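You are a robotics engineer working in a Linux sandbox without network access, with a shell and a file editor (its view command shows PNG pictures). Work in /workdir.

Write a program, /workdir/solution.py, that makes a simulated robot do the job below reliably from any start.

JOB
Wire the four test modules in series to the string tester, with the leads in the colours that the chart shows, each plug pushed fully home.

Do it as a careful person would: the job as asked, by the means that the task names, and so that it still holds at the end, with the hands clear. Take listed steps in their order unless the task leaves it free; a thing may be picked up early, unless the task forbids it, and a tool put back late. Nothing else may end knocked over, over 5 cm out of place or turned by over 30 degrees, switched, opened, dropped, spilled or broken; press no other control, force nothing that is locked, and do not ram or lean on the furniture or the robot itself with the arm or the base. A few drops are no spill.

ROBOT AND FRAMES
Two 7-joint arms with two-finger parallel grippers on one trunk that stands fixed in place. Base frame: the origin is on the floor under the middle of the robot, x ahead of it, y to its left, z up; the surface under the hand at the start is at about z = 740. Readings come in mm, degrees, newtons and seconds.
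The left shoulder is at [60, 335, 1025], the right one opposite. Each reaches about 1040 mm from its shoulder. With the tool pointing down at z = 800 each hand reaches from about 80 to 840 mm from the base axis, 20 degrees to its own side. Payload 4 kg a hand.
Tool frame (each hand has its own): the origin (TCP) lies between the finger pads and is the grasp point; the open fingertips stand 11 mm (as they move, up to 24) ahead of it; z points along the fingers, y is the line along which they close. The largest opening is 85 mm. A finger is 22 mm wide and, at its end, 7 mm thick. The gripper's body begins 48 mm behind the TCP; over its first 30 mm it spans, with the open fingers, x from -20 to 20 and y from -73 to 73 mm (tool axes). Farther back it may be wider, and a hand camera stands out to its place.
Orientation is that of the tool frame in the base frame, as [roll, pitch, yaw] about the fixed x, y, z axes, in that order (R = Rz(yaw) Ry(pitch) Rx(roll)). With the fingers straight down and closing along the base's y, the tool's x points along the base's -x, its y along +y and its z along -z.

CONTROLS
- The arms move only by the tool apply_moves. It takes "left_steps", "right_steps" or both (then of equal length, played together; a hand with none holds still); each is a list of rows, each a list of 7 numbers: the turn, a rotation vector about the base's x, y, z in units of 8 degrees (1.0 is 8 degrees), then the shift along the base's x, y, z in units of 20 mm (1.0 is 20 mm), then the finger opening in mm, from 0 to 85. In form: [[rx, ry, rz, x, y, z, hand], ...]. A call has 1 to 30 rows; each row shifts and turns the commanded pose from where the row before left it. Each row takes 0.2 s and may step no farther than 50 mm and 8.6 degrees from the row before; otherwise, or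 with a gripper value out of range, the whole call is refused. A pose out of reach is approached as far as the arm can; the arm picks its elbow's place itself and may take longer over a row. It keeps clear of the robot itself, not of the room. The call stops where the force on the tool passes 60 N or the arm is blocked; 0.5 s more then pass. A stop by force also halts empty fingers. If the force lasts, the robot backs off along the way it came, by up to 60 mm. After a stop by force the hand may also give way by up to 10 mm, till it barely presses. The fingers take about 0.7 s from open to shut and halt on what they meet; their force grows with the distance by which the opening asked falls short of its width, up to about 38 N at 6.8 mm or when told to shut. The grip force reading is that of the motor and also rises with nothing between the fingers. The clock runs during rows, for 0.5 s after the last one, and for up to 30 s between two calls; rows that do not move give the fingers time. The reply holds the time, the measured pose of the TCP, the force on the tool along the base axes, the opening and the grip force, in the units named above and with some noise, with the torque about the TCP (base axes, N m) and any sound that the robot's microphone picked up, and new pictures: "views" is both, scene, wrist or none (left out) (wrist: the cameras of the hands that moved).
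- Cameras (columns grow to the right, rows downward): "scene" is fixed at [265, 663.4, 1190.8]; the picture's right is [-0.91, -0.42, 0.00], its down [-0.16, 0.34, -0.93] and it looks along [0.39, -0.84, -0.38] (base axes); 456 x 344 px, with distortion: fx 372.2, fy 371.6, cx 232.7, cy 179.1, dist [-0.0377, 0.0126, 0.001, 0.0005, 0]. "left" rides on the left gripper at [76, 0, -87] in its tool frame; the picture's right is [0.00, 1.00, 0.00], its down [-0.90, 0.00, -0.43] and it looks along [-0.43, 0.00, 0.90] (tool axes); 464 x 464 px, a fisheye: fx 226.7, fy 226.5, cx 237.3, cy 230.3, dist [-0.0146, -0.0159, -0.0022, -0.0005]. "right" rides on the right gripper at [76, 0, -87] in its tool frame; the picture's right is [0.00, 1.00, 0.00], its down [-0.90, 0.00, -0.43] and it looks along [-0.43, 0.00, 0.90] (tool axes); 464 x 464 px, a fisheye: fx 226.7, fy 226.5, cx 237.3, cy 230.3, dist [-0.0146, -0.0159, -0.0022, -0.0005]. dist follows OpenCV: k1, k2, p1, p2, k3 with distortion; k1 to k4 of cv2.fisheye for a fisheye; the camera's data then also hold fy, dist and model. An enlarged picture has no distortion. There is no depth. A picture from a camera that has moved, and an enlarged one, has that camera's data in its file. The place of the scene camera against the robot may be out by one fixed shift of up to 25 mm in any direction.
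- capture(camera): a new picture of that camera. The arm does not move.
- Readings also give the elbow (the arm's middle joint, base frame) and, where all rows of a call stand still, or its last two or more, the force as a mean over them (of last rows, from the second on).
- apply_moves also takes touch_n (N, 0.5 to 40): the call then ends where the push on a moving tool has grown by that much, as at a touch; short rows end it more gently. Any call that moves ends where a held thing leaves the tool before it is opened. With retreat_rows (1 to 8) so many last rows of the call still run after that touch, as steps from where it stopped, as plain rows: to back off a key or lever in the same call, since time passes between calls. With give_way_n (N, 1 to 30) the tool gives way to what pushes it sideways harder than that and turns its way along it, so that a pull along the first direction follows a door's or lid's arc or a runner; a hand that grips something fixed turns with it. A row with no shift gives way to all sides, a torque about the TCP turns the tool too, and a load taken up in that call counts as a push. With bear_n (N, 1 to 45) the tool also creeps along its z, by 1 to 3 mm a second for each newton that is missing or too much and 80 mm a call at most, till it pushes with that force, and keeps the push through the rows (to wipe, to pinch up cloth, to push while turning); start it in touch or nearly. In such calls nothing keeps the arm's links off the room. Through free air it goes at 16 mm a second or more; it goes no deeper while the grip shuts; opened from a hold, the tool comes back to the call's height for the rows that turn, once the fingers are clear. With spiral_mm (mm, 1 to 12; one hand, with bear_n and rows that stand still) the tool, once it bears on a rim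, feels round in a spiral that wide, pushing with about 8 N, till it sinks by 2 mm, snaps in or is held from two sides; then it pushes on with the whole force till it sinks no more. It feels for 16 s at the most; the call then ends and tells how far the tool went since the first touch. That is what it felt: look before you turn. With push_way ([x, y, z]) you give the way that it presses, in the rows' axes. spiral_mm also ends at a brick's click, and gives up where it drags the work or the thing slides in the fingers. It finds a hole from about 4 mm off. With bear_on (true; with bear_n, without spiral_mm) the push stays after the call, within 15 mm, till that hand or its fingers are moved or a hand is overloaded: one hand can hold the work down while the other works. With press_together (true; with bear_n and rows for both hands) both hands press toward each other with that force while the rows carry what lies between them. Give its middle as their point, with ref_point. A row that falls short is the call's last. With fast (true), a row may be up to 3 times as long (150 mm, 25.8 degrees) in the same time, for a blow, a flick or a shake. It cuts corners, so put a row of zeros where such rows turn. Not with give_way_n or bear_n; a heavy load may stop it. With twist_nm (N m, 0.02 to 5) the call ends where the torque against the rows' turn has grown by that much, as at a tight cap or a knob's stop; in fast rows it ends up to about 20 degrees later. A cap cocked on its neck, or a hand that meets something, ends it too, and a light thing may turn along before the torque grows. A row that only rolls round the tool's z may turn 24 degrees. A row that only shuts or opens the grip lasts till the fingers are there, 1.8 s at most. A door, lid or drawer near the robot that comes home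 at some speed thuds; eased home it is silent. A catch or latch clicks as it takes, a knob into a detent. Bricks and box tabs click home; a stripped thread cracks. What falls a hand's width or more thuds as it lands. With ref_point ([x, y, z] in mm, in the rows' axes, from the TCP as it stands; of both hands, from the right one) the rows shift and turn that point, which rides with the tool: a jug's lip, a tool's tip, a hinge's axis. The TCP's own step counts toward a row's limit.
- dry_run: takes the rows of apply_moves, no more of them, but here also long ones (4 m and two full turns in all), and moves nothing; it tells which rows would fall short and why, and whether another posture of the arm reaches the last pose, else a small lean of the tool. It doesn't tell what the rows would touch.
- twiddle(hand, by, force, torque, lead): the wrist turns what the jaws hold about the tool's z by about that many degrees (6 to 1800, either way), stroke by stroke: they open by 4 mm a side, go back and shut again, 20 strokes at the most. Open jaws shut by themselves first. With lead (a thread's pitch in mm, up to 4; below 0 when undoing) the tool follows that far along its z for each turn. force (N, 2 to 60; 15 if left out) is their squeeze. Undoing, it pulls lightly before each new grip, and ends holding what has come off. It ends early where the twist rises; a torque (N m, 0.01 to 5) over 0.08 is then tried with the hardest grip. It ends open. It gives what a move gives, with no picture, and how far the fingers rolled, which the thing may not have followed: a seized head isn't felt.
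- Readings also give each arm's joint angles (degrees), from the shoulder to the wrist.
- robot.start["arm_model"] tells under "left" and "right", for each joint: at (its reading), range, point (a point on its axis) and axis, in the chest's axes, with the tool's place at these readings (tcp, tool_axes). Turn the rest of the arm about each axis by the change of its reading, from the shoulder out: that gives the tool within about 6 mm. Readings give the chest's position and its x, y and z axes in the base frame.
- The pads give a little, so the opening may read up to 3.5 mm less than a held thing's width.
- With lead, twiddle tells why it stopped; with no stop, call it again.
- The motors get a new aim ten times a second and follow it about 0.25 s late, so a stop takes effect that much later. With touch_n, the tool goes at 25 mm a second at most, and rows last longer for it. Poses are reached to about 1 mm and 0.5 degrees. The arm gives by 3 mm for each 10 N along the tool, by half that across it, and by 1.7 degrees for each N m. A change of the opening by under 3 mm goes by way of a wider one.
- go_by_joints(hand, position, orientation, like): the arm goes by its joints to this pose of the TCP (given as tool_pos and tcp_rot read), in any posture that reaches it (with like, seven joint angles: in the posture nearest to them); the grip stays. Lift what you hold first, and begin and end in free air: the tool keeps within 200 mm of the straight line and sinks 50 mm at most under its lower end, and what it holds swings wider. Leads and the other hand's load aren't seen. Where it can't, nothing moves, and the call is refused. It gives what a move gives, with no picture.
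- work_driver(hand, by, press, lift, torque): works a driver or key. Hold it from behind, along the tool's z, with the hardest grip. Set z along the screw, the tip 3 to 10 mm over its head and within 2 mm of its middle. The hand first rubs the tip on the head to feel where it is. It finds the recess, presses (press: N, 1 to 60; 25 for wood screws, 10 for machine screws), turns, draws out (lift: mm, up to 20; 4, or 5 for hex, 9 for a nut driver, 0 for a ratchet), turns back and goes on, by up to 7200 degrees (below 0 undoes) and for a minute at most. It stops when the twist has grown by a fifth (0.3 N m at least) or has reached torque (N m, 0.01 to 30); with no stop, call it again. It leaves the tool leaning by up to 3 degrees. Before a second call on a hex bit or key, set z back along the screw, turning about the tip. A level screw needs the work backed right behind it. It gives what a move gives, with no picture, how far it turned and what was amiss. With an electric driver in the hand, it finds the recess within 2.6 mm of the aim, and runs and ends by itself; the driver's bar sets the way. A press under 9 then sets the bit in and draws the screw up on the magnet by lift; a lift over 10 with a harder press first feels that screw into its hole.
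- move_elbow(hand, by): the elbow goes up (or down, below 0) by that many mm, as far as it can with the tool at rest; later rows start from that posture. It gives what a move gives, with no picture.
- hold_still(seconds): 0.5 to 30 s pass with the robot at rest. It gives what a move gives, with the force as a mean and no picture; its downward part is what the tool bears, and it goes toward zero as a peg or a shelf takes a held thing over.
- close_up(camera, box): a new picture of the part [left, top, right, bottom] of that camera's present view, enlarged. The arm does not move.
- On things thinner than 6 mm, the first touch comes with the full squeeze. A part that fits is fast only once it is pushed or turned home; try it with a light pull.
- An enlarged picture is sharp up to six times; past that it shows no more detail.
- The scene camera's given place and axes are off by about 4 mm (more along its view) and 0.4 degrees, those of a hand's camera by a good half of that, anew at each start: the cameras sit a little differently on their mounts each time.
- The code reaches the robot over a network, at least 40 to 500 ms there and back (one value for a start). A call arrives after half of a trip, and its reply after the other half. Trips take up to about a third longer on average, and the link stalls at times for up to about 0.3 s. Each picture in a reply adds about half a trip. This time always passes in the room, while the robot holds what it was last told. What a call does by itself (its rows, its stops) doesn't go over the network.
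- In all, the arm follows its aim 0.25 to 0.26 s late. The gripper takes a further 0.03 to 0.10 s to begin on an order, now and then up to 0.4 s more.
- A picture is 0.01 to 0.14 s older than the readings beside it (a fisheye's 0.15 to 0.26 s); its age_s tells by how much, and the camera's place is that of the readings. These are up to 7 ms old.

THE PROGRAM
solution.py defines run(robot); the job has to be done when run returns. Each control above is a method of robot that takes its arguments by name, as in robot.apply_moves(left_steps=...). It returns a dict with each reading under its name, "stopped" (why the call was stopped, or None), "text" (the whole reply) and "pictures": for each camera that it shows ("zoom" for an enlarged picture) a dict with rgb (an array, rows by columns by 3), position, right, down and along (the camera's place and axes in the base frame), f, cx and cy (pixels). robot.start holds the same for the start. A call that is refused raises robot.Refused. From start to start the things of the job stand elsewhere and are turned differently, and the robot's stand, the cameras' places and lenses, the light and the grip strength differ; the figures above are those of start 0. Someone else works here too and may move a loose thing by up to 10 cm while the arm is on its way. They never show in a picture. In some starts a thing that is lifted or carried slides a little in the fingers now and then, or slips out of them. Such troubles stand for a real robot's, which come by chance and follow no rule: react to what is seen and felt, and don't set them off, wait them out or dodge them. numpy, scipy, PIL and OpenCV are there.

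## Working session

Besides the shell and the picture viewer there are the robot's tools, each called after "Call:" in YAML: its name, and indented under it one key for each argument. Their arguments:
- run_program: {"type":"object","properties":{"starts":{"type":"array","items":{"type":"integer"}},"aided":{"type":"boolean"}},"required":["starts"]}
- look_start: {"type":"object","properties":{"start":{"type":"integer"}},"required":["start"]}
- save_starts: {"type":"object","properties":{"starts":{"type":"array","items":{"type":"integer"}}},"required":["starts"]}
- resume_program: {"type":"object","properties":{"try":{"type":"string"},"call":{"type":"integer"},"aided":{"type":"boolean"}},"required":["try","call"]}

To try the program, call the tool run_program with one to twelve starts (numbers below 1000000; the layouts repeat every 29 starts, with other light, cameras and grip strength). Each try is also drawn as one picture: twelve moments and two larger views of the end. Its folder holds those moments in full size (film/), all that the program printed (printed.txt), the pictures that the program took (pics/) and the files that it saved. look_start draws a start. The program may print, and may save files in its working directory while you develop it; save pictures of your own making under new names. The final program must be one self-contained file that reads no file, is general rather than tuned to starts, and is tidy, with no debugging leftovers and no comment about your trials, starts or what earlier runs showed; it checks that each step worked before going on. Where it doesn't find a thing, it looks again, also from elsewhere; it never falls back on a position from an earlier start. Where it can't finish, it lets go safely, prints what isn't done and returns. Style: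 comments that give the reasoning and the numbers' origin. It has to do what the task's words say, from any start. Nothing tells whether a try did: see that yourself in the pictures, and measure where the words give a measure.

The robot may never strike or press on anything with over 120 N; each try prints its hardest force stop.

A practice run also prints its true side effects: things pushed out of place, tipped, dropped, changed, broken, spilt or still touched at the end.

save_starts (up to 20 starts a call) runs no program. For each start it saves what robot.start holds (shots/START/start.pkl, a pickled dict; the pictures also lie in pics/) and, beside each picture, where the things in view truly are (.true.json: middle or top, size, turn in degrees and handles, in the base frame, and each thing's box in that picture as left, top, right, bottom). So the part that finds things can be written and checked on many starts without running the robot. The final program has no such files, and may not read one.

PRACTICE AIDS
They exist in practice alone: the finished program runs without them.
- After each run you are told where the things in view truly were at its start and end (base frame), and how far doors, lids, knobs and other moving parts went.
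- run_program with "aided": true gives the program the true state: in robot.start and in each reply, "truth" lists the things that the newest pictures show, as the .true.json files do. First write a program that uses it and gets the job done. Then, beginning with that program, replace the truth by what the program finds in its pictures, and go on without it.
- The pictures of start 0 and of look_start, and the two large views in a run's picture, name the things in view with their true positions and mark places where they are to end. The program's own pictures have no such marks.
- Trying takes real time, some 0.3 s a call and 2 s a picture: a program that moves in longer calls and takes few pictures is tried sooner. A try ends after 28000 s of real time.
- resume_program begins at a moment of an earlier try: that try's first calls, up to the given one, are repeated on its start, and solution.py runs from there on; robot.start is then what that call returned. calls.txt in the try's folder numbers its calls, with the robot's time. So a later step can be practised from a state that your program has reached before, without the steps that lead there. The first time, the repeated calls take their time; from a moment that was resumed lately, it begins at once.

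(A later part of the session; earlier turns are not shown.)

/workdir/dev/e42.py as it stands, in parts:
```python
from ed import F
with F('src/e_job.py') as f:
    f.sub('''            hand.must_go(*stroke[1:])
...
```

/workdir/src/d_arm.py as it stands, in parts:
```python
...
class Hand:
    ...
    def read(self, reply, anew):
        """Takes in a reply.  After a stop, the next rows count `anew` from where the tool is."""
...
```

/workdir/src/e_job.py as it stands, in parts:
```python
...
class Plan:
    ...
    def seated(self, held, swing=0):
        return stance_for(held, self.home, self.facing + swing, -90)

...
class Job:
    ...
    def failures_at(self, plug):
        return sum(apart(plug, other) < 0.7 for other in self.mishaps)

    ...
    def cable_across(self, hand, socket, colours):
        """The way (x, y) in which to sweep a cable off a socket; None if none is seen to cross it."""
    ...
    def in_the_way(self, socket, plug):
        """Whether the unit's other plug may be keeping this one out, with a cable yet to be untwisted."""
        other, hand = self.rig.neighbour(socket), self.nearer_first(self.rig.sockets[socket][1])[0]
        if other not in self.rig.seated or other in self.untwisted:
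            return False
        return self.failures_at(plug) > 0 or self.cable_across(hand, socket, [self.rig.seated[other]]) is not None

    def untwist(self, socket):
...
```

```bash
cd /workdir; python3 - <<'E'
import re
p='src/e_job.py'; s=open(p).read()
old='''        return self.failures_at(plug) > 0 or self.cable_across(hand, socket, [self.rig.seated[other]]) is not None
'''
new='''        return (self.failures_at(plug) > 0
                or self.cable_across(hand, socket, [self.rig.seated[other]]) is not None)
'''
assert old in s
open(p,'w').write(s.replace(old,new))
E
python3 dev/build.py; awk 'length>110{print FILENAME": "FNR": "length}' solution.py; python3 -m pyflakes solution.py 2>&1 | head; grep -n -i "truth\|open(\|start [0-9]\|trial\|debug\|imwrite\|print(" solution.py; cp -r src dev/src_v6; md5sum solution.py; cat src/d_arm.py
```

```text
python3.13: No module named pyflakes
878:def footprint(where, z):
1113:            cable = bite > 3 and covered([plug.view], footprint(plan.grasp, self.rig.bench + 2)).mean() > 0.04
1429:                    cost += 10 * covered(self.views, footprint(grasp, grasp[2] - 22)).mean()
1575:                print("Trying again:", failure)
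1597:        print(f"Stopped, as {failure}.  Not done:", ", ".join(job.missing()) or "the last check of the plugs")
0bb7a80824f01a35d419d4dede3a1b4c  solution.py
# ---------------------------------------------------------------------------------- arms
#
# A stance is (x, y, z, bearing, lean): the TCP and the two angles of hand_axes.  The fingers always
# close along a level line, so no other orientation is needed.

OPEN = 22.0     # leaves 4 mm to either side of a plug, and fits in between a lead's two plugs
CAMERA = np.array([76.0, 0.0, -87.0])       # in the tool frame
SIGHT = np.array([-0.23, 0.0, 0.97])        # 12 degrees above its axis, clear of the fingers
SETTLE = 2      # rows at rest before a picture: the arm lags, and a picture is up to 0.26 s old
HIGH = BENCH_Z + 230    # by its joints the arm may dip 50 mm; from here that clears every cable
TAUT = 12.0     # N: dragging a lead takes 1 or 2, so more than this means that a cable has caught
ROOM = 8.0      # degrees to spare at the joints, for the arm does not move quite as foreseen


def stance(at, bearing, lean):
    return np.array([*at, bearing, lean], float)


def pose_of(where):
    return Pose(where[:3], hand_axes(*where[3:]))


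def raised(where, by):
    return where + [0, 0, by, 0, 0]


def between(stances, step=45.0, swing=8.0):
    """Stances along straight legs through the given ones, at most a row (50 mm, 8.6 deg) apart."""
    path = []
    for a, b in zip(stances, stances[1:]):
        rows = max(np.linalg.norm((b - a)[:3]) / step, np.linalg.norm((b - a)[3:]) / swing, 1)
        path.extend(np.linspace(a, b, int(np.ceil(rows)) + 1)[1:])
    return path


class Chain:
    """An arm's joints, after robot.start["arm_model"].  It works on many postures at a time."""

    def __init__(self, start, side):
        model = start["arm_model"][side]
        chest = Pose(start["chest position"], np.transpose(start["chest axes"]))
        self.zero, self.limits = np.radians(model["at"]), np.radians(model["range"])
        self.points, self.axes = chest.place(model["point"]), unit(model["axis"]) @ chest.axes.T
        self.tool = chest @ Pose(model["tcp"], np.transpose(model["tool_axes"]))

    def forward(self, postures):
        """The tool's place and axes, and a point on each joint and its axis."""
        turned, shift = np.tile(np.eye(3), (len(postures), 1, 1)), np.zeros((len(postures), 3))
        points, axes = [], []
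        for point, axis, angle in zip(self.points, self.axes, (postures - self.zero).T):
            points.append(turned @ point + shift)
            axes.append(turned @ axis)
            turned = turned @ Rotation.from_rotvec(np.outer(angle, axis)).as_matrix()
            shift = points[-1] - turned @ point
        return (turned @ self.tool.at + shift, turned @ self.tool.axes,
                np.stack(points, 1), np.stack(axes, 1))

    def reach(self, postures, pose, rounds):
        """The postures moved to the pose with the least joint motion, which is the robot's way;
        with what each still misses (m and rad) and its joints' points."""
        for _ in range(rounds):
            at, tool, points, axes = self.forward(postures)
            miss = np.hstack([(pose.at - at) / 1000, rotvec(pose.axes @ tool.transpose(0, 2, 1))])
            rates = np.concatenate([np.cross(axes, at[:, None] - points) / 1000, axes], 2)
            gram = rates.transpose(0, 2, 1) @ rates + 1e-5 * np.eye(6)
            step = (rates @ np.linalg.solve(gram, miss[..., None]))[..., 0]
            postures = postures + step / np.maximum(1, abs(step).max(1, keepdims=True) / 0.5)
        return postures, np.linalg.norm(miss, axis=1), points

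    def postures_at(self, pose, count=60):
        seeds = np.random.default_rng(0).uniform(*self.limits.T, (count, 7))
        seeds[:, 1] = np.radians(40)        # upper arm up and forward, so the elbow ends on top
        postures, miss, _ = self.reach(seeds, pose, 30)
        return (postures[miss < 1e-3] + np.pi) % (2 * np.pi) - np.pi

    def room(self, postures, path):
        """How much room each posture leaves along a path, at its worst: degrees from a joint's end
        stop, a stretched elbow or a racing joint; 3 mm towards the bench or trunk count as one."""
        room, outward = np.full(len(postures), 90.0), np.sign(self.points[0, 1])
        for where in path:
            before = postures
            postures, miss, points = self.reach(postures, pose_of(where), 4)
            ends = np.minimum(postures - self.limits[:, 0], self.limits[:, 1] - postures)
            ends[:, 3] = np.minimum(ends[:, 3], postures[:, 3] - np.radians(15))
            elbow = points[:, 3]
            room = np.min([room, np.degrees(ends.min(1)), np.where(miss < 2e-3, 90, -90),
                           45 - np.degrees(abs(postures - before).max(1)),
                           (elbow[:, 2] - BENCH_Z - 200) / 3, outward * elbow[:, 1] / 3], 0)
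        return room


class Hand:
    """One arm with its gripper and camera."""

    def __init__(self, robot, side):
        self.robot, self.side, self.chain = robot, side, Chain(robot.start, side)
        self.outward = 1 if side == "left" else -1
        self.opening, self.stance = OPEN, stance([0, 0, 0], 180, 0)
        self.read(robot.start, True)
        picture = robot.start["pictures"][side]
        axes = Rotation.from_matrix(np.column_stack([picture[k] for k in ("right", "down", "along")]))
        self.mount = self.pose.inverse() @ Pose(picture["position"], axes.as_matrix())
        self.gain = np.ones(3)
        self.wide = self.view(picture)

    def mirrored(self, shift):
        """A shift given for the left hand, as it is for this one."""
        return np.multiply(shift, [1, self.outward, 1])

    def read(self, reply, anew):
        """Takes in a reply.  After a stop, the next rows count `anew` from where the tool is."""
        self.reply = reply
        axes = Rotation.from_euler("xyz", reply[self.side + "_tcp_rot"], degrees=True).as_matrix()
        self.pose = Pose(reply[self.side + "_tool_pos"], axes)
        self.posture = np.radians(reply[self.side + "_joint angles"])
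        self.width = reply[self.side + "_opening"]
        if anew:
            bearing = np.degrees(np.arctan2(axes[0, 1], -axes[1, 1]))
            bearing += 360 * round((self.stance[3] - bearing) / 360)
            self.aim = self.pose
            self.stance = stance(self.pose.at, bearing, np.degrees(np.arctan2(-axes[2, 0], -axes[2, 2])))

    def rows(self, aim, path):
        rows = []
        for pose in map(pose_of, path):
            swing, shift = np.degrees(rotvec(pose.axes @ aim.axes.T)), pose.at - aim.at
            count = int(max(np.linalg.norm(swing) / 8.5, np.linalg.norm(shift) / 49)) + 1
            rows += [np.r_[swing / 8 / count, shift / 20 / count, self.opening].tolist()] * count
            aim = pose
        return rows

    def play(self, rows, **options):
        """Plays rows and tells whether they all ran."""
        for i in range(0, len(rows), 30):
            reply = self.robot.apply_moves(**{self.side + "_steps": rows[i:i + 30]}, **options)
            short = bool(reply["stopped"]) or "out of reach" in reply["text"]
            self.read(reply, short or "bear_n" in options)
            if short:
                return False
        return True

    def go(self, *stances, rest=0, **options):
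        """Moves through the stances, then stays for `rest` rows.  Tells whether it got there."""
        path = between([self.stance, *stances])
        rows = self.rows(self.aim, path + path[-1:] * rest)
        self.aim, self.stance = pose_of(path[-1]), path[-1]
        if not self.play(rows, **options):
            # The bearing is counted on past full turns; take its count from the nearest stance.
            self.stance = min(path, key=lambda s: np.linalg.norm(s[:3] - self.pose.at))
            self.read(self.reply, True)
            return False
        return True

    def must_go(self, *stances, **options):
        if not self.go(*stances, **options):
            raise Failed(f"the {self.side} hand was stopped: {self.reply['stopped'] or 'out of reach'}")

    def has_room(self, *stances):
        return self.chain.room(self.posture[None], between([self.stance, *stances]))[0] > 2

    def grip(self, opening):
        self.opening = opening
        self.play([[0, 0, 0, 0, 0, 0, opening]])

    def best_posture(self, route):
        """The most room that a posture leaves for a route from here, and that posture; None stands
        for the present one, which is kept if it leaves enough."""
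        path = between([self.stance, *route])
        present = self.chain.room(self.posture[None], path)[0]
        if present > ROOM:
            return present, None
        postures = self.chain.postures_at(self.aim)
        room = self.chain.room(postures, [self.stance] + path)
        if present >= room.max(initial=-180) - 2:
            return present, None
        # Of postures that are about as good, the nearest is the quickest to get into.
        best = np.argmax(np.minimum(room, 2.5 * ROOM) - abs(postures - self.posture).max(1))
        return room[best], postures[best]

    def take_posture(self, posture, where=None):
        """Goes into a posture by the joints, with the hand in free air."""
        if posture is None:
            return
        where = self.stance if where is None else where
        pose = pose_of(where)
        angles = Rotation.from_matrix(pose.axes).as_euler("xyz", degrees=True)
        try:
            reply = self.robot.go_by_joints(hand=self.side, position=pose.at.tolist(),
                                            orientation=angles.tolist(), like=np.degrees(posture).tolist())
        except self.robot.Refused as refusal:
            raise Failed(f"the {self.side} arm cannot change its posture: {refusal}")
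        self.stance, self.aim = where, pose
        self.read(reply, bool(reply["stopped"]))

    def travel(self, where):
        """Goes to a stance in free air: straight if the joints allow it, else by the joints."""
        if abs(where - self.stance).max() < 1 or self.has_room(where) and self.go(where, rest=SETTLE):
            return
        self.go(raised(self.stance, max(0, HIGH - self.stance[2])))
        high = raised(where, max(0, HIGH - where[2]))
        postures = self.chain.postures_at(pose_of(high))
        if len(postures):
            self.take_posture(postures[self.chain.room(postures, between([high, where])).argmax()], high)
        self.must_go(where, rest=SETTLE)

    def view(self, picture):
        return View(picture, self.pose, self.mount, self.gain)

    def look(self):
        self.wide = self.view(self.robot.capture(camera=self.side)["pictures"][self.side])
        return self.wide

    def zoom(self, points, margin):
        """An enlarged picture of the points and `margin` mm round them."""
        lens = copy.copy(self.wide)
        lens.pose = self.pose @ self.mount
        pixels = lens.project(np.atleast_2d(points))
        half = np.ptp(pixels, axis=0).max() / 2 + margin / lens.mm_per_pixel(np.atleast_2d(points).mean(0))
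        half = np.clip(half, 38, 170)       # sharp up to six times; wider than this is too warped
        middle = np.clip((pixels.min(0) + pixels.max(0)) / 2, half, np.array(lens.rgb.shape[1::-1]) - half)
        box = [int(round(v)) for v in (*(middle - half), *(middle + half))]
        return self.view(self.robot.close_up(camera=self.side, box=box)["pictures"]["zoom"])
```

```bash
cd /workdir; cat src/b_vision.py
```

```text
# ---------------------------------------------------------------------------------- pictures

BENCH_RGB = np.array([150.0, 140.0, 118.0])     # pictures are balanced so that the bench has this


class View:
    """One picture of a hand's camera.  Its pose is worked out from the tool's, because the place
    that comes with a picture wanders by a millimetre against that."""

    def __init__(self, picture, tool, mount, gain):
        self.tool, self.pose = tool, tool @ mount
        self.focal = np.array([picture["f"], picture.get("fy", picture["f"])])
        self.centre = np.array([picture["cx"], picture["cy"]])
        self.bend = picture["dist"] if picture.get("model") == "fisheye" else None
        self.rgb = (np.asarray(picture["rgb"], float) * gain).astype(np.float32)
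        self.tints = {}

    def project(self, points):
        x, y, z = np.moveaxis(self.pose.local(points), -1, 0)
        if self.bend is None:
            scale = 1 / np.maximum(z, 1e-3)
        else:
            r = np.hypot(x, y) + 1e-9
            angle = np.arctan2(r, z)
            scale = angle * np.polyval([*self.bend[::-1], 1.0], angle ** 2) / r
        return np.stack([x * scale, y * scale], -1) * self.focal + self.centre

    def shows(self, points):
        """Whether points are in the picture and not behind the nearly shut fingers, which stand up
        to 4 degrees under the camera's axis, with their knuckles lower down at both sides."""
        x, y, z = np.moveaxis(self.pose.local(points), -1, 0)
        pixel = self.project(points)
        return ((pixel > 1).all(-1) & (pixel < np.array(self.rgb.shape[1::-1]) - 2).all(-1)
                & (np.hypot(x, y) < 1.8 * z) & (y < 0.06 * z + 0.5 * np.maximum(0, abs(x) - 0.25 * z)))

    def mm_per_pixel(self, point):
        return np.linalg.norm(point - self.pose.at) / self.focal[0]

    def tint(self, colour):
        """How like a plug of that colour each pixel is.  The figures scale each measure so that,
        in a balanced picture, it is about 0 on the bench and 1 on the plug."""
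        if colour not in self.tints:
            r, g, b = cv2.split(cv2.GaussianBlur(self.rgb, (0, 0), 0.6))
            if colour == "blue":
                tint = (np.minimum(b - r, 2 * (b - g)) / (b + r + 20) + 0.05) / 0.45
            elif colour == "red":
                tint = ((r - np.maximum(g, b)) / (r + g + 20) - 0.05) / 0.36
            elif colour == "dark":
                tint = (350 - r - g) / 200
            elif colour == "disc":
                tint = (170 - g) / 120      # red or black, on the white of a unit's top
            else:
                # Dark, and not merely a dark blue or the beige of a shadow on the bench.
                top = np.maximum(np.maximum(r, g), b)
                tint = (130 - top) / 85 - 2 * np.maximum(0, abs(b - r) / (b + r + 20) - 0.05)
            self.tints[colour] = np.clip(tint, 0, 1.1)
        return self.tints[colour]

    def read(self, image, points):
        return read_pixels(image, self.project(points))


def covered(views, points, colours=COLOURS):
    """At which of the points a lead is seen."""
    return np.max([mosaic(views, colour, points)[0] for colour in colours], 0) > 0.5


def read_pixels(image, pixels):
    if image.ndim == 3:
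        return np.stack([read_pixels(layer, pixels) for layer in cv2.split(image)], -1)
    return map_coordinates(image, [pixels[..., 1], pixels[..., 0]], order=1, mode="nearest")


def grid(xs, ys, z):
    x, y = np.meshgrid(xs, ys, indexing="ij")
    return np.stack([x, y, np.full(x.shape, float(z))], -1)


def mosaic(views, colour, points):
    """The tint at the points, each from the view that sees it most steeply; and which are seen."""
    tint, best = np.zeros(points.shape[:-1], np.float32), np.zeros(points.shape[:-1])
    for view in views:
        steep = unit(view.pose.at - points)[..., 2] * view.shows(points)
        better = steep > best
        tint[better] = view.read(view.tint(colour), points[better])
        best[better] = steep[better]
    return tint, best > 0


# ---------------------------------------------------------------------------------- plugs

def _patch(along, across):
    return np.array([(s, t) for s in along for t in across], float)


# What a plug looks like from the side: points (along, across) and what their tint counts for.
# A bare cable fills a third of the body and goes on past its front, so it scores about nothing.
PLUG_PATCHES = ((_patch(np.linspace(-15, 11, 9), (-4.5, 4.5)), 0.6),
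                (_patch(np.linspace(-15, 11, 9), (0,)), 0.2),
                (_patch((-22, -26, -30, -34), (0,)), 0.2),
                (_patch(np.linspace(-15, 11, 9), (-11, 11)), -0.5),
                (_patch((-25, -29), (-7, 7)), -0.2),
                (_patch((20, 24), (-4, 0, 4)), -0.3))
PLUG_POINTS = np.vstack([points for points, _ in PLUG_PATCHES])
PLUG_WEIGHTS = np.concatenate([np.full(len(points), w / len(points)) for points, w in PLUG_PATCHES])


class Plug:
    """A plug as seen: its pose has x along the pin.  `score` is about 0.9 for a clear sight."""

    def __init__(self, colour, pose, score):
        self.colour, self.pose, self.score, self.view = colour, pose, score, None


def likeness(view, colour, centres, axes):
    """For plugs supposed at these centres along these axes, how well a view bears each out."""
    side = unit(np.cross(axes, centres - view.pose.at))
    points = centres[:, None] + PLUG_POINTS[:, :1] * axes[:, None] + PLUG_POINTS[:, 1:] * side[:, None]
    shown = view.shows(centres + FRONT * axes) & view.shows(centres - FRONT * axes)
    return shown * (view.read(view.tint(colour), points) @ PLUG_WEIGHTS)


def spot_plugs(view, colour, points, cell):
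    """Plugs in one view, taken to lie flat in the plane of a grid of points `cell` apart."""
    tint, seen = mosaic([view], colour, points)
    reach = int(40 / cell)
    bearings = np.radians(np.arange(0, 360, 15))
    scores = []
    for bearing in bearings:
        c, s = np.cos(bearing), np.sin(bearing)
        cells = np.round(PLUG_POINTS @ [[c, s], [-s, c]] / cell).astype(int) + reach
        kernel = np.zeros((2 * reach + 1,) * 2, np.float32)
        np.add.at(kernel, tuple(cells.T), PLUG_WEIGHTS)
        scores.append(cv2.filter2D(tint, -1, kernel, borderType=cv2.BORDER_CONSTANT))
    best = np.max(scores, 0) * cv2.erode(seen.astype(np.uint8), np.ones((reach // 2,) * 2))
    peaks = np.argwhere((best > 0.4) & (best == cv2.dilate(best, np.ones((5, 5)))))
    plugs, rng = [], np.random.default_rng(0)
    for i, j in sorted(peaks, key=lambda ij: -best[tuple(ij)])[:16]:
        centre, bearing = points[i, j], bearings[np.argmax([score[i, j] for score in scores])]
        for spread in (1.0, 0.4):
            centres = centre + rng.normal(size=(120, 3)) * [1.5 * spread, 1.5 * spread, 0]
            angles = bearing + rng.normal(size=120) * 0.12 * spread
            axes = np.column_stack([np.cos(angles), np.sin(angles), 0 * angles])
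            score = likeness(view, colour, centres, axes)
            top = np.argsort(-score)[:8]
            centre, bearing = centres[top].mean(0), angles[top].mean()
        axis = [np.cos(bearing), np.sin(bearing), 0]
        plugs.append(Plug(colour, Pose(centre, frame_along(axis)), score[top].mean()))
    return distinct(plugs)


def distinct(plugs):
    """The best of each bunch of sightings that overlap, as two real plugs cannot."""
    kept = []
    for plug in sorted(plugs, key=lambda p: -p.score):
        if all((abs(other.pose.local(plug.pose.at)) > [30, 11, 14]).any() for other in kept):
            kept.append(plug)
    return kept


def in_line(view, plug, seat):
    """Whether a sighting is only the look, from that view, of a plug in its seat."""
    pixels = view.project(seat.place([[s, 0, 0] for s in range(-30, 15, 5)]))
    return np.linalg.norm(pixels - view.project(plug.pose.at), axis=1).min() * view.mm_per_pixel(seat.at) < 10


PAD_CORNER = np.array([11.0, 0.0, 23.5])      # in the tool frame: the pads' top edge in a picture


def _rings(part):
    angle = np.linspace(0, 2 * np.pi, 24, endpoint=False)
    round_ = np.column_stack([np.cos(angle), np.sin(angle)])
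    return np.vstack([np.column_stack([np.full(24, s), r * np.sign(round_) * abs(round_) ** (2 / n)])
                      for s, r, n in part])


PLUG_RINGS = {name: _rings(part) for name, part in PLUG_PARTS.items()}


def outline(view, pose, parts):
    """Points of the plug (in its own frame) on its outline in a view, and the outward normals."""
    hulls = {}
    for name, ring in PLUG_RINGS.items():
        pixels = view.project(pose.place(ring)).astype(np.float32)
        order = cv2.convexHull(pixels, returnPoints=False).ravel()
        hulls[name] = (ring[order], pixels[order])
    spacing = max(1.5, min(8.0, 1.2 / view.mm_per_pixel(pose.at)))
    points, normals = [], []
    for name in parts:
        ring, pixels = hulls[name]
        run = np.r_[0, np.cumsum(np.linalg.norm(np.roll(pixels, -1, 0) - pixels, axis=1))]
        for at in np.arange(0, run[-1], spacing):
            i = np.searchsorted(run, at, "right") - 1
            j, share = (i + 1) % len(ring), (at - run[i]) / (run[i + 1] - run[i])
            pixel = pixels[i] + share * (pixels[j] - pixels[i])
            if any(cv2.pointPolygonTest(hull, pixel.tolist(), True) > -0.4 * spacing
                   for other, (_, hull) in hulls.items() if other != name):
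                continue
            normal = unit((pixels[j] - pixels[i])[::-1] * [1, -1])
            points.append(ring[i] + share * (ring[j] - ring[i]))
            normals.append(normal * np.sign(normal @ (pixel - pixels.mean(0))))
    return np.reshape(points, (-1, 3)), np.reshape(normals, (-1, 2))


def find_edges(profiles, offsets):
    """Where each row of `profiles` (the strength of an edge at these offsets) peaks, and how high.
    Nearer peaks are favoured, so that the edges of neighbouring things count for less."""
    favoured = profiles * np.exp(-0.5 * (offsets / offsets[-1]) ** 2)
    rows, i = np.arange(len(profiles)), np.clip(favoured.argmax(1), 1, len(offsets) - 2)
    low, mid, high = (profiles[rows, i + k] for k in (-1, 0, 1))
    vertex = np.clip(0.5 * (low - high) / np.minimum(low - 2 * mid + high, -1e-6), -1, 1)
    return offsets[i] + vertex * (offsets[1] - offsets[0]), mid


def seek_outline(view, colour, pose, reach, held):
    """Looks for the plug's edge within `reach` mm of each point of its outline.  Gives the points,
    their normals, the pixels of the edges and how distinct those are, from 0 to 1."""
    points, normals = outline(view, pose, ("body", "boot", "pin") if held else ("body", "boot"))
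    pixels = view.project(pose.place(points))
    if held:
        # Only the rear stands clear of the pads; of the rest, what is seen between them counts.
        clear = pixels[:, 1] < view.project(view.tool.place(PAD_CORNER))[1] - 4
        shown = clear | (abs(view.tool.local(pose.place(points))[:, 1]) < 5)
    else:
        shown = view.shows(pose.place(points))
    points, normals, pixels = points[shown], normals[shown], pixels[shown]
    scale = view.mm_per_pixel(pose.at)
    offsets = np.linspace(-1, 1, 25) * max(reach / scale, 1.5)
    line = pixels[:, None] + offsets[:, None] * normals[:, None]
    inner, outer = (line + way * normals[:, None] * max(1.2, 0.25 / scale) for way in (-1, 1))
    strength = read_pixels(view.tint(colour), inner) - read_pixels(view.tint(colour), outer)
    if held:
        # At so flat an angle the front and the pin mirror the bench; they are only darker than it.
        front, dark = points[:, 0] > 0, view.tint("dark")
        strength[front] = (read_pixels(dark, inner) - read_pixels(dark, outer))[front]
    shift, drop = find_edges(strength, offsets)
    return points, normals, pixels + shift[:, None] * normals, np.clip(drop / 0.25, 0, 1)


def fit_outline(views, colour, pose, slack, reaches, roll=0.0, held=False):
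    """Moves a plug until its outline lies on the edges found in the views.  `slack` is how far it
    may be off from `pose`: shifts, then turns, in those axes.  The score of the plug that it gives
    is the share of its outline that has an edge just there; its pose leaves the roll out."""
    def posed(step):
        shift, (twist, *swing) = (step * slack)[:3], (step * slack)[3:]
        return pose.nudged([*shift, 0, *swing]).nudged([0, 0, 0, roll + twist, 0, 0])

    step = np.zeros(6)
    for reach in reaches:
        found = [(view, *seek_outline(view, colour, posed(step), reach, held)) for view in views]

        def misses(step):
            moved = posed(step)
            return np.concatenate([((view.project(moved.place(points)) - pixels) * normals).sum(1)
                                   * view.mm_per_pixel(moved.at)
                                   for view, points, normals, pixels, _ in found])

        weights = np.concatenate([f[-1] for f in found])
        # An edge is good to about a pixel; two views agree no better than the arm's 0.3 mm.
        noise = np.concatenate([np.full(len(f[1]), np.hypot(0.3 if len(views) > 1 else 0.2,
                                                            f[0].mm_per_pixel(pose.at))) for f in found])
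        for _ in range(3):
            miss = misses(step)
            slope = np.column_stack([(misses(step + 1e-3 * e) - miss) / 1e-3 for e in np.eye(6)])
            trust = weights / noise ** 2 / (1 + (miss / (0.4 * reach)) ** 2) ** 2
            normal = slope.T @ (slope * trust[:, None]) + np.eye(6)
            step = step - np.linalg.solve(normal, slope.T @ (miss * trust) + step)
    hits = (abs(misses(step)) < 1.3 * noise) & (weights > 0.5)
    score = hits.sum() / max(len(hits), 25 if held else 50)     # a few points in sight prove little
    return Plug(colour, pose.nudged(step * slack * [1, 1, 1, 0, 1, 1]), score)


def pitched(bearing, pitch):
    bearing, pitch = np.radians(bearing), np.radians(pitch)
    return np.stack([np.cos(bearing) * np.cos(pitch), np.sin(bearing) * np.cos(pitch),
                     np.sin(pitch) + 0 * bearing], -1)


def angles_of(axis):
    """The bearing and the pitch of a unit vector, in degrees."""
    return np.degrees(np.arctan2(axis[1], axis[0])), np.degrees(np.arcsin(np.clip(axis[2], -1, 1)))


# How a loose plug may lie: (height of its middle over the bench, pitch of its pin).  Mostly it is
# flat; else another cable or its own holds one end up, or it is on top of a unit.
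LIES = ((HALF_WIDTH, 0), (11, -12), (11, 12), (16, -28), (23, -45), (BOX_HEIGHT + HALF_WIDTH, 0),
        (30, -70), (50, -30), (22, 30), (70, -45))


def best_of(plugs):
    return max(plugs, key=lambda plug: plug.score)


def measure_plug(views, sighting, bench):
    """A loose plug as enlarged views show it, the newest last.  The sighting was made in the first
    of them; it may be wrong along that line of sight, in pitch, and end for end."""
    colour, rng = sighting.colour, np.random.default_rng(0)
    bearing, pitch = angles_of(sighting.pose.axes[:, 0])
    ray, height = sighting.pose.at - views[0].pose.at, sighting.pose.at[2] - bench
    best = Plug(colour, sighting.pose, 0.0)
    for height, pitch in ([(height, pitch)] if abs(height - HALF_WIDTH) > 1 else []) + list(LIES):
        centre = sighting.pose.at + ray * (bench + height - sighting.pose.at[2]) / ray[2]
        heading = bearing
        for spread in (1.0, 0.5, 0.2):
            centres = centre + rng.normal(size=(400, 3)) * [5 * spread, 5 * spread, 0]
            headings = heading + rng.normal(size=400) * 18 * spread
            if spread == 1.0:
                headings[::3] += 180
            score = likeness(views[-1], colour, centres, pitched(headings, pitch))
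            top = np.argsort(-score)[:12]
            top = top[abs(headings[top] - headings[top[0]]) < 60]
            centre, heading = centres[top].mean(0), headings[top].mean()
        if score.max() < 0.35:
            continue
        # One view tells height and pitch poorly, so a flat lie is kept unless another is clearly
        # better.  A twist in its cable can hold a plug rolled onto an edge, 1 mm higher.
        flat = (height, pitch) == LIES[0]
        for roll in (0, 0.4, -0.4, np.pi / 4):
            pose = Pose(centre, frame_along(pitched(heading, pitch))).nudged([0, 0, abs(roll) * 1.3, 0, 0, 0])
            slack = [5, 5, 0.2, 0.1, 0.01, 0.2] if flat else [5, 5, 4, 0.15, 0.15, 0.2]
            plug = fit_outline(views, colour, pose, slack, [4, 3, 2, 1.2, 1], roll)
            plug.score -= 0 if flat else 0.08 if len(views) > 1 else 0.12
            if plug.pose.place([[FRONT, 0, 0], [-16, 0, 0]])[:, 2].min() > bench + 4:
                best = best_of([best, plug])
            if best.score > 0.85:
                return best
    return best


def measure_held(view, colour, expected, width):
    """A plug between fingers that are `width` apart.  The pads keep it in the plane between them,
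    so it can only have slid and tipped in that plane.  A width over 14 mm means it is rolled."""
    best = Plug(colour, expected, 0.0)
    for pitch, up in itertools.product((0, 0.17, -0.17, 0.4, -0.4), (0, 3, -3, 6, -6)):
        for roll in (0,) if width < 14.4 else (0.3, -0.3, np.pi / 4):
            plug = fit_outline([view], colour, expected.nudged([0, 0, up, 0, pitch, 0]),
                               [2, 0.7, 2, 0.15, 0.1, 0.02], [2.5, 1.5, 1, 0.6, 0.6], roll, held=True)
            best = best_of([best, plug])
        if best.score > 0.8:
            break
    return best


def follow_cable(views, plug, bench):
    """The cable behind a plug as far as it can be followed over the bench, up to 160 mm: every
    8 mm its length from the plug's middle, its place and its bearing."""
    point = plug.pose.place([BOOT_END, 0, 0]) * [1, 1, 0] + (bench + 2) * UP
    bearing, bends, trail = angles_of(-plug.pose.axes[:, 0])[0], np.linspace(-36, 36, 19), []
    for length in np.arange(4, 161, 4) - BOOT_END:
        # Looking 14 mm ahead bridges a cable that crosses; of two ways the straighter is taken.
        ahead = point + pitched(bearing + bends, 0)[:, None] * np.arange(2, 15, 2)[:, None]
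        score = mosaic(views, plug.colour, ahead)[0].mean(1) - abs(bends) / 300
        if score.max() < 0.3:
            break
        bearing += bends[score.argmax()]
        point = point + 4 * pitched(bearing, 0)
        trail.append((length, point, bearing))
    return trail[3:-2:2]
```

```bash
cd /workdir; cat src/c_rig.py
```

```text
# ---------------------------------------------------------------------------------- the rig

DISC_PLACES = np.array([[0, y + side * SOCKET_PITCH / 2, 0] for y in UNITS.values() for side in (1, -1)])


def circle(radius, count):
    angle = np.linspace(0, 2 * np.pi, count, endpoint=False)
    return radius * np.column_stack([np.cos(angle), np.sin(angle), 0 * angle])


def disc_scores(tint, cell):
    """In a map of the disc tint: how much darker each disc-sized spot is than the ring round it."""
    reach = int(15 / cell)
    radius = np.hypot(*np.mgrid[-reach:reach + 1, -reach:reach + 1]) * cell
    inner, outer = radius < DISC_RADIUS - 1, (radius > DISC_RADIUS + 1) & (radius < 15)
    return cv2.filter2D(tint, -1, (inner / inner.sum() - outer / outer.sum()).astype(np.float32))


def find_row(views):
    """The pose of the row of ten sockets (x away from the robot), or None if too few are seen."""
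    cell = 2.0
    points = grid(np.arange(450, 1000, cell), np.arange(-700, 700, cell), BENCH_Z + BOX_HEIGHT)
    tint, seen = mosaic(views, "disc", points)
    scores = np.clip(disc_scores(tint, cell) * seen, 0, 0.6)
    best, row = 0.0, None
    for yaw in np.arange(-25, 25.1, 0.5):
        shifts = np.round(DISC_PLACES @ turn(UP, yaw).T / cell).astype(int)
        total = sum(np.roll(scores, -shift[:2], (0, 1)) for shift in shifts)
        if total.max() > best:
            best, row = total.max(), Pose(points.reshape(-1, 3)[total.argmax()], turn(UP, yaw))
    return row if best > 0.6 * 6.5 else None        # seven clear discs pin the row down


def find_disc(view, guess):
    """The middle of the disc within 7 mm of a guess, in the guess's level; None if not clear."""
    if not view.shows(guess + circle(20, 8)).all():
        return None
    tint = view.tint("disc")
    points = grid(np.arange(-22, 22.1), np.arange(-22, 22.1), 0) + guess
    scores = disc_scores(view.read(tint, points), 1.0)[15:-15, 15:-15]
    middle = points[15:-15, 15:-15].reshape(-1, 3)[scores.argmax()]
    spokes, offsets = circle(1, 48), np.linspace(-2.5, 2.5, 26)
    for _ in range(2):
        line = middle + spokes[:, None] * (DISC_RADIUS + offsets)[:, None]
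        step = 0.5 * spokes[:, None]
        out, drop = find_edges(view.read(tint, line - step) - view.read(tint, line + step), offsets)
        # A shift shows as a sine wave in the radii; blur adds the same to them all.
        slope = np.column_stack([spokes[:, :2], np.ones(len(spokes))])
        fit = least_squares(lambda p: slope @ p - out, np.zeros(3), loss="cauchy", f_scale=0.15)
        middle = middle + [*fit.x[:2], 0]
    return middle if ((abs(fit.fun) < 0.3) & (drop > 0.15)).mean() > 0.75 else None


def vacant(view, seat):
    """Whether the white top of a unit shows where the body of a plug in that seat would hide it."""
    def whiteness(points):
        return view.read(view.rgb, points).min(-1)

    white = np.percentile(whiteness(seat.place([FRONT, 0, 0]) + circle(DISC_RADIUS + 5, 24)), 85)
    body = seat.place([[s, t, 0] for s in range(-16, 3, 2) for t in (-4, 0, 4)])
    return (whiteness(body) > 0.75 * white).mean() > 0.1


def calibrate(row, mounts, sights):
    """Fits the row's pose and each camera's place on its hand to discs seen from several sides.

    `sights` holds (side, view, number of the disc, pixel).  A camera's error turns with the hand
    while the discs stay put, which is what tells the two apart."""
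    def unpack(p):
        errors = p[6:].reshape(2, 6) * [3, 3, 3, 0.004, 0.004, 0.004]       # as stated: mm and rad
        return (row.nudged(p[:6] * [10, 10, 1, 0.0005, 0.0005, 0.02]),     # the bench is level
                {side: mounts[side].nudged(error) for side, error in zip(HANDS, errors)})

    def misses(p):
        moved, fitted = unpack(p)
        result = [p]
        for side, view, number, pixel in sights:
            view.pose, disc = view.tool @ fitted[side], moved.place(DISC_PLACES[number])
            result.append((view.project(disc) - pixel) * view.mm_per_pixel(disc) / 0.15)
        return np.concatenate(result)

    return unpack(least_squares(misses, np.zeros(18), loss="soft_l1", f_scale=2.0).x)


def _boxes(spacing, *boxes):
    points = np.vstack([list(itertools.product(*(np.linspace(a, b, int((b - a) / spacing) + 2)
                                                 for a, b in box))) for box in boxes])
    return np.vstack([points, points * [1, -1, 1]])


# The hand in its tool frame, opened for a plug, as one camera sees the other hand: pads and
# fingers; then knuckles, body, camera and wrist.
HAND_POINTS = np.vstack([
    _boxes(5, ((-11, 11), (11, 17.5), (-13, 23)), ((-11, 11), (18, 25), (-15, 17))),
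    _boxes(11, ((-15, 15), (0, 35), (-24, -14)), ((-15, 15), (0, 45), (-35, -24)),
           ((-19, 19), (0, 58), (-55, -35)), ((-21, 21), (0, 69), (-80, -55)),
           ((62, 92), (0, 18), (-95, -81))),
    _boxes(20, ((-56, 42), (0, 43), (-135, -80)), ((42, 103), (0, 18), (-125, -97)),
           ((-45, 84), (0, 48), (-175, -135)), ((-50, 50), (0, 50), (-340, -175)))])


class Rig:
    """The row of units on the bench, and the plugs that are in it."""

    def __init__(self, row, redness):
        self.row, self.bench = row, row.at[2] - BOX_HEIGHT
        self.sockets, self.seated = {}, {}
        for name, places, red in zip(UNITS, row.place(DISC_PLACES).reshape(-1, 2, 3), redness.reshape(-1, 2)):
            self.sockets[name + " +"], self.sockets[name + " -"] = places[np.argsort(-red)]

    def seat(self, socket):
        """The pose of a plug that is fully home: its body stands on the disc."""
        return Pose(self.sockets[socket] + FRONT * UP, frame_along(-UP, -self.row.axes[:, 0]))

    @staticmethod
    def neighbour(socket):
        """The other socket of the same unit."""
        return socket[:-1] + ("-" if socket[-1] == "+" else "+")

    def outer_side(self, socket):
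        """1 if the socket is the left one of its unit, else -1."""
        return np.sign(self.sockets[socket][1] - self.sockets[self.neighbour(socket)][1])

    def under_a_disc(self, point):
        """Whether a point is inside a unit at a socket, where a disc and its sign can pass for a plug."""
        return any(np.linalg.norm((point - hole)[:2]) < 15 and point[2] < hole[2] + 4
                   for hole in self.sockets.values())

    def heights(self, points, plugs=()):
        """The top of what is under each point, with 2 mm to spare all round."""
        x, y, _ = self.row.local(points).T
        top = np.full(len(points), -BOX_HEIGHT)
        top[abs(y) > 430] = 15                          # things on the tables to either side
        # The boxes are 60 mm deep; behind them panels and display rise by up to 45 degrees.
        top = np.where((abs(y) < 362) & (x > -32), np.clip(x - 30, 0, 85), top)
        top[x > 150] = 1000                             # the wall
        top += self.row.at[2]
        for socket in self.seated:
            off = np.linalg.norm((points - self.sockets[socket])[:, :2], axis=1)
            top[off < 12] = self.row.at[2] + 36         # the plug's body
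            top[off < 9] = self.row.at[2] + 50          # its boot
        for plug in plugs:
            near = (abs(plug.pose.local(points)[:, :2]) < [21, 8.5]).all(1)
            top[near] = np.maximum(top[near], plug.pose.at[2] + HALF_WIDTH)
        return top

    def clearance(self, path, plugs=()):
        """How far the hand stays above everything along a path of stances."""
        points = np.vstack([pose_of(where).place(HAND_POINTS) for where in path])
        points = points[points[:, 2] < self.row.at[2] + 300]
        return (points[:, 2] - self.heights(points, plugs)).min(initial=300.0)
```

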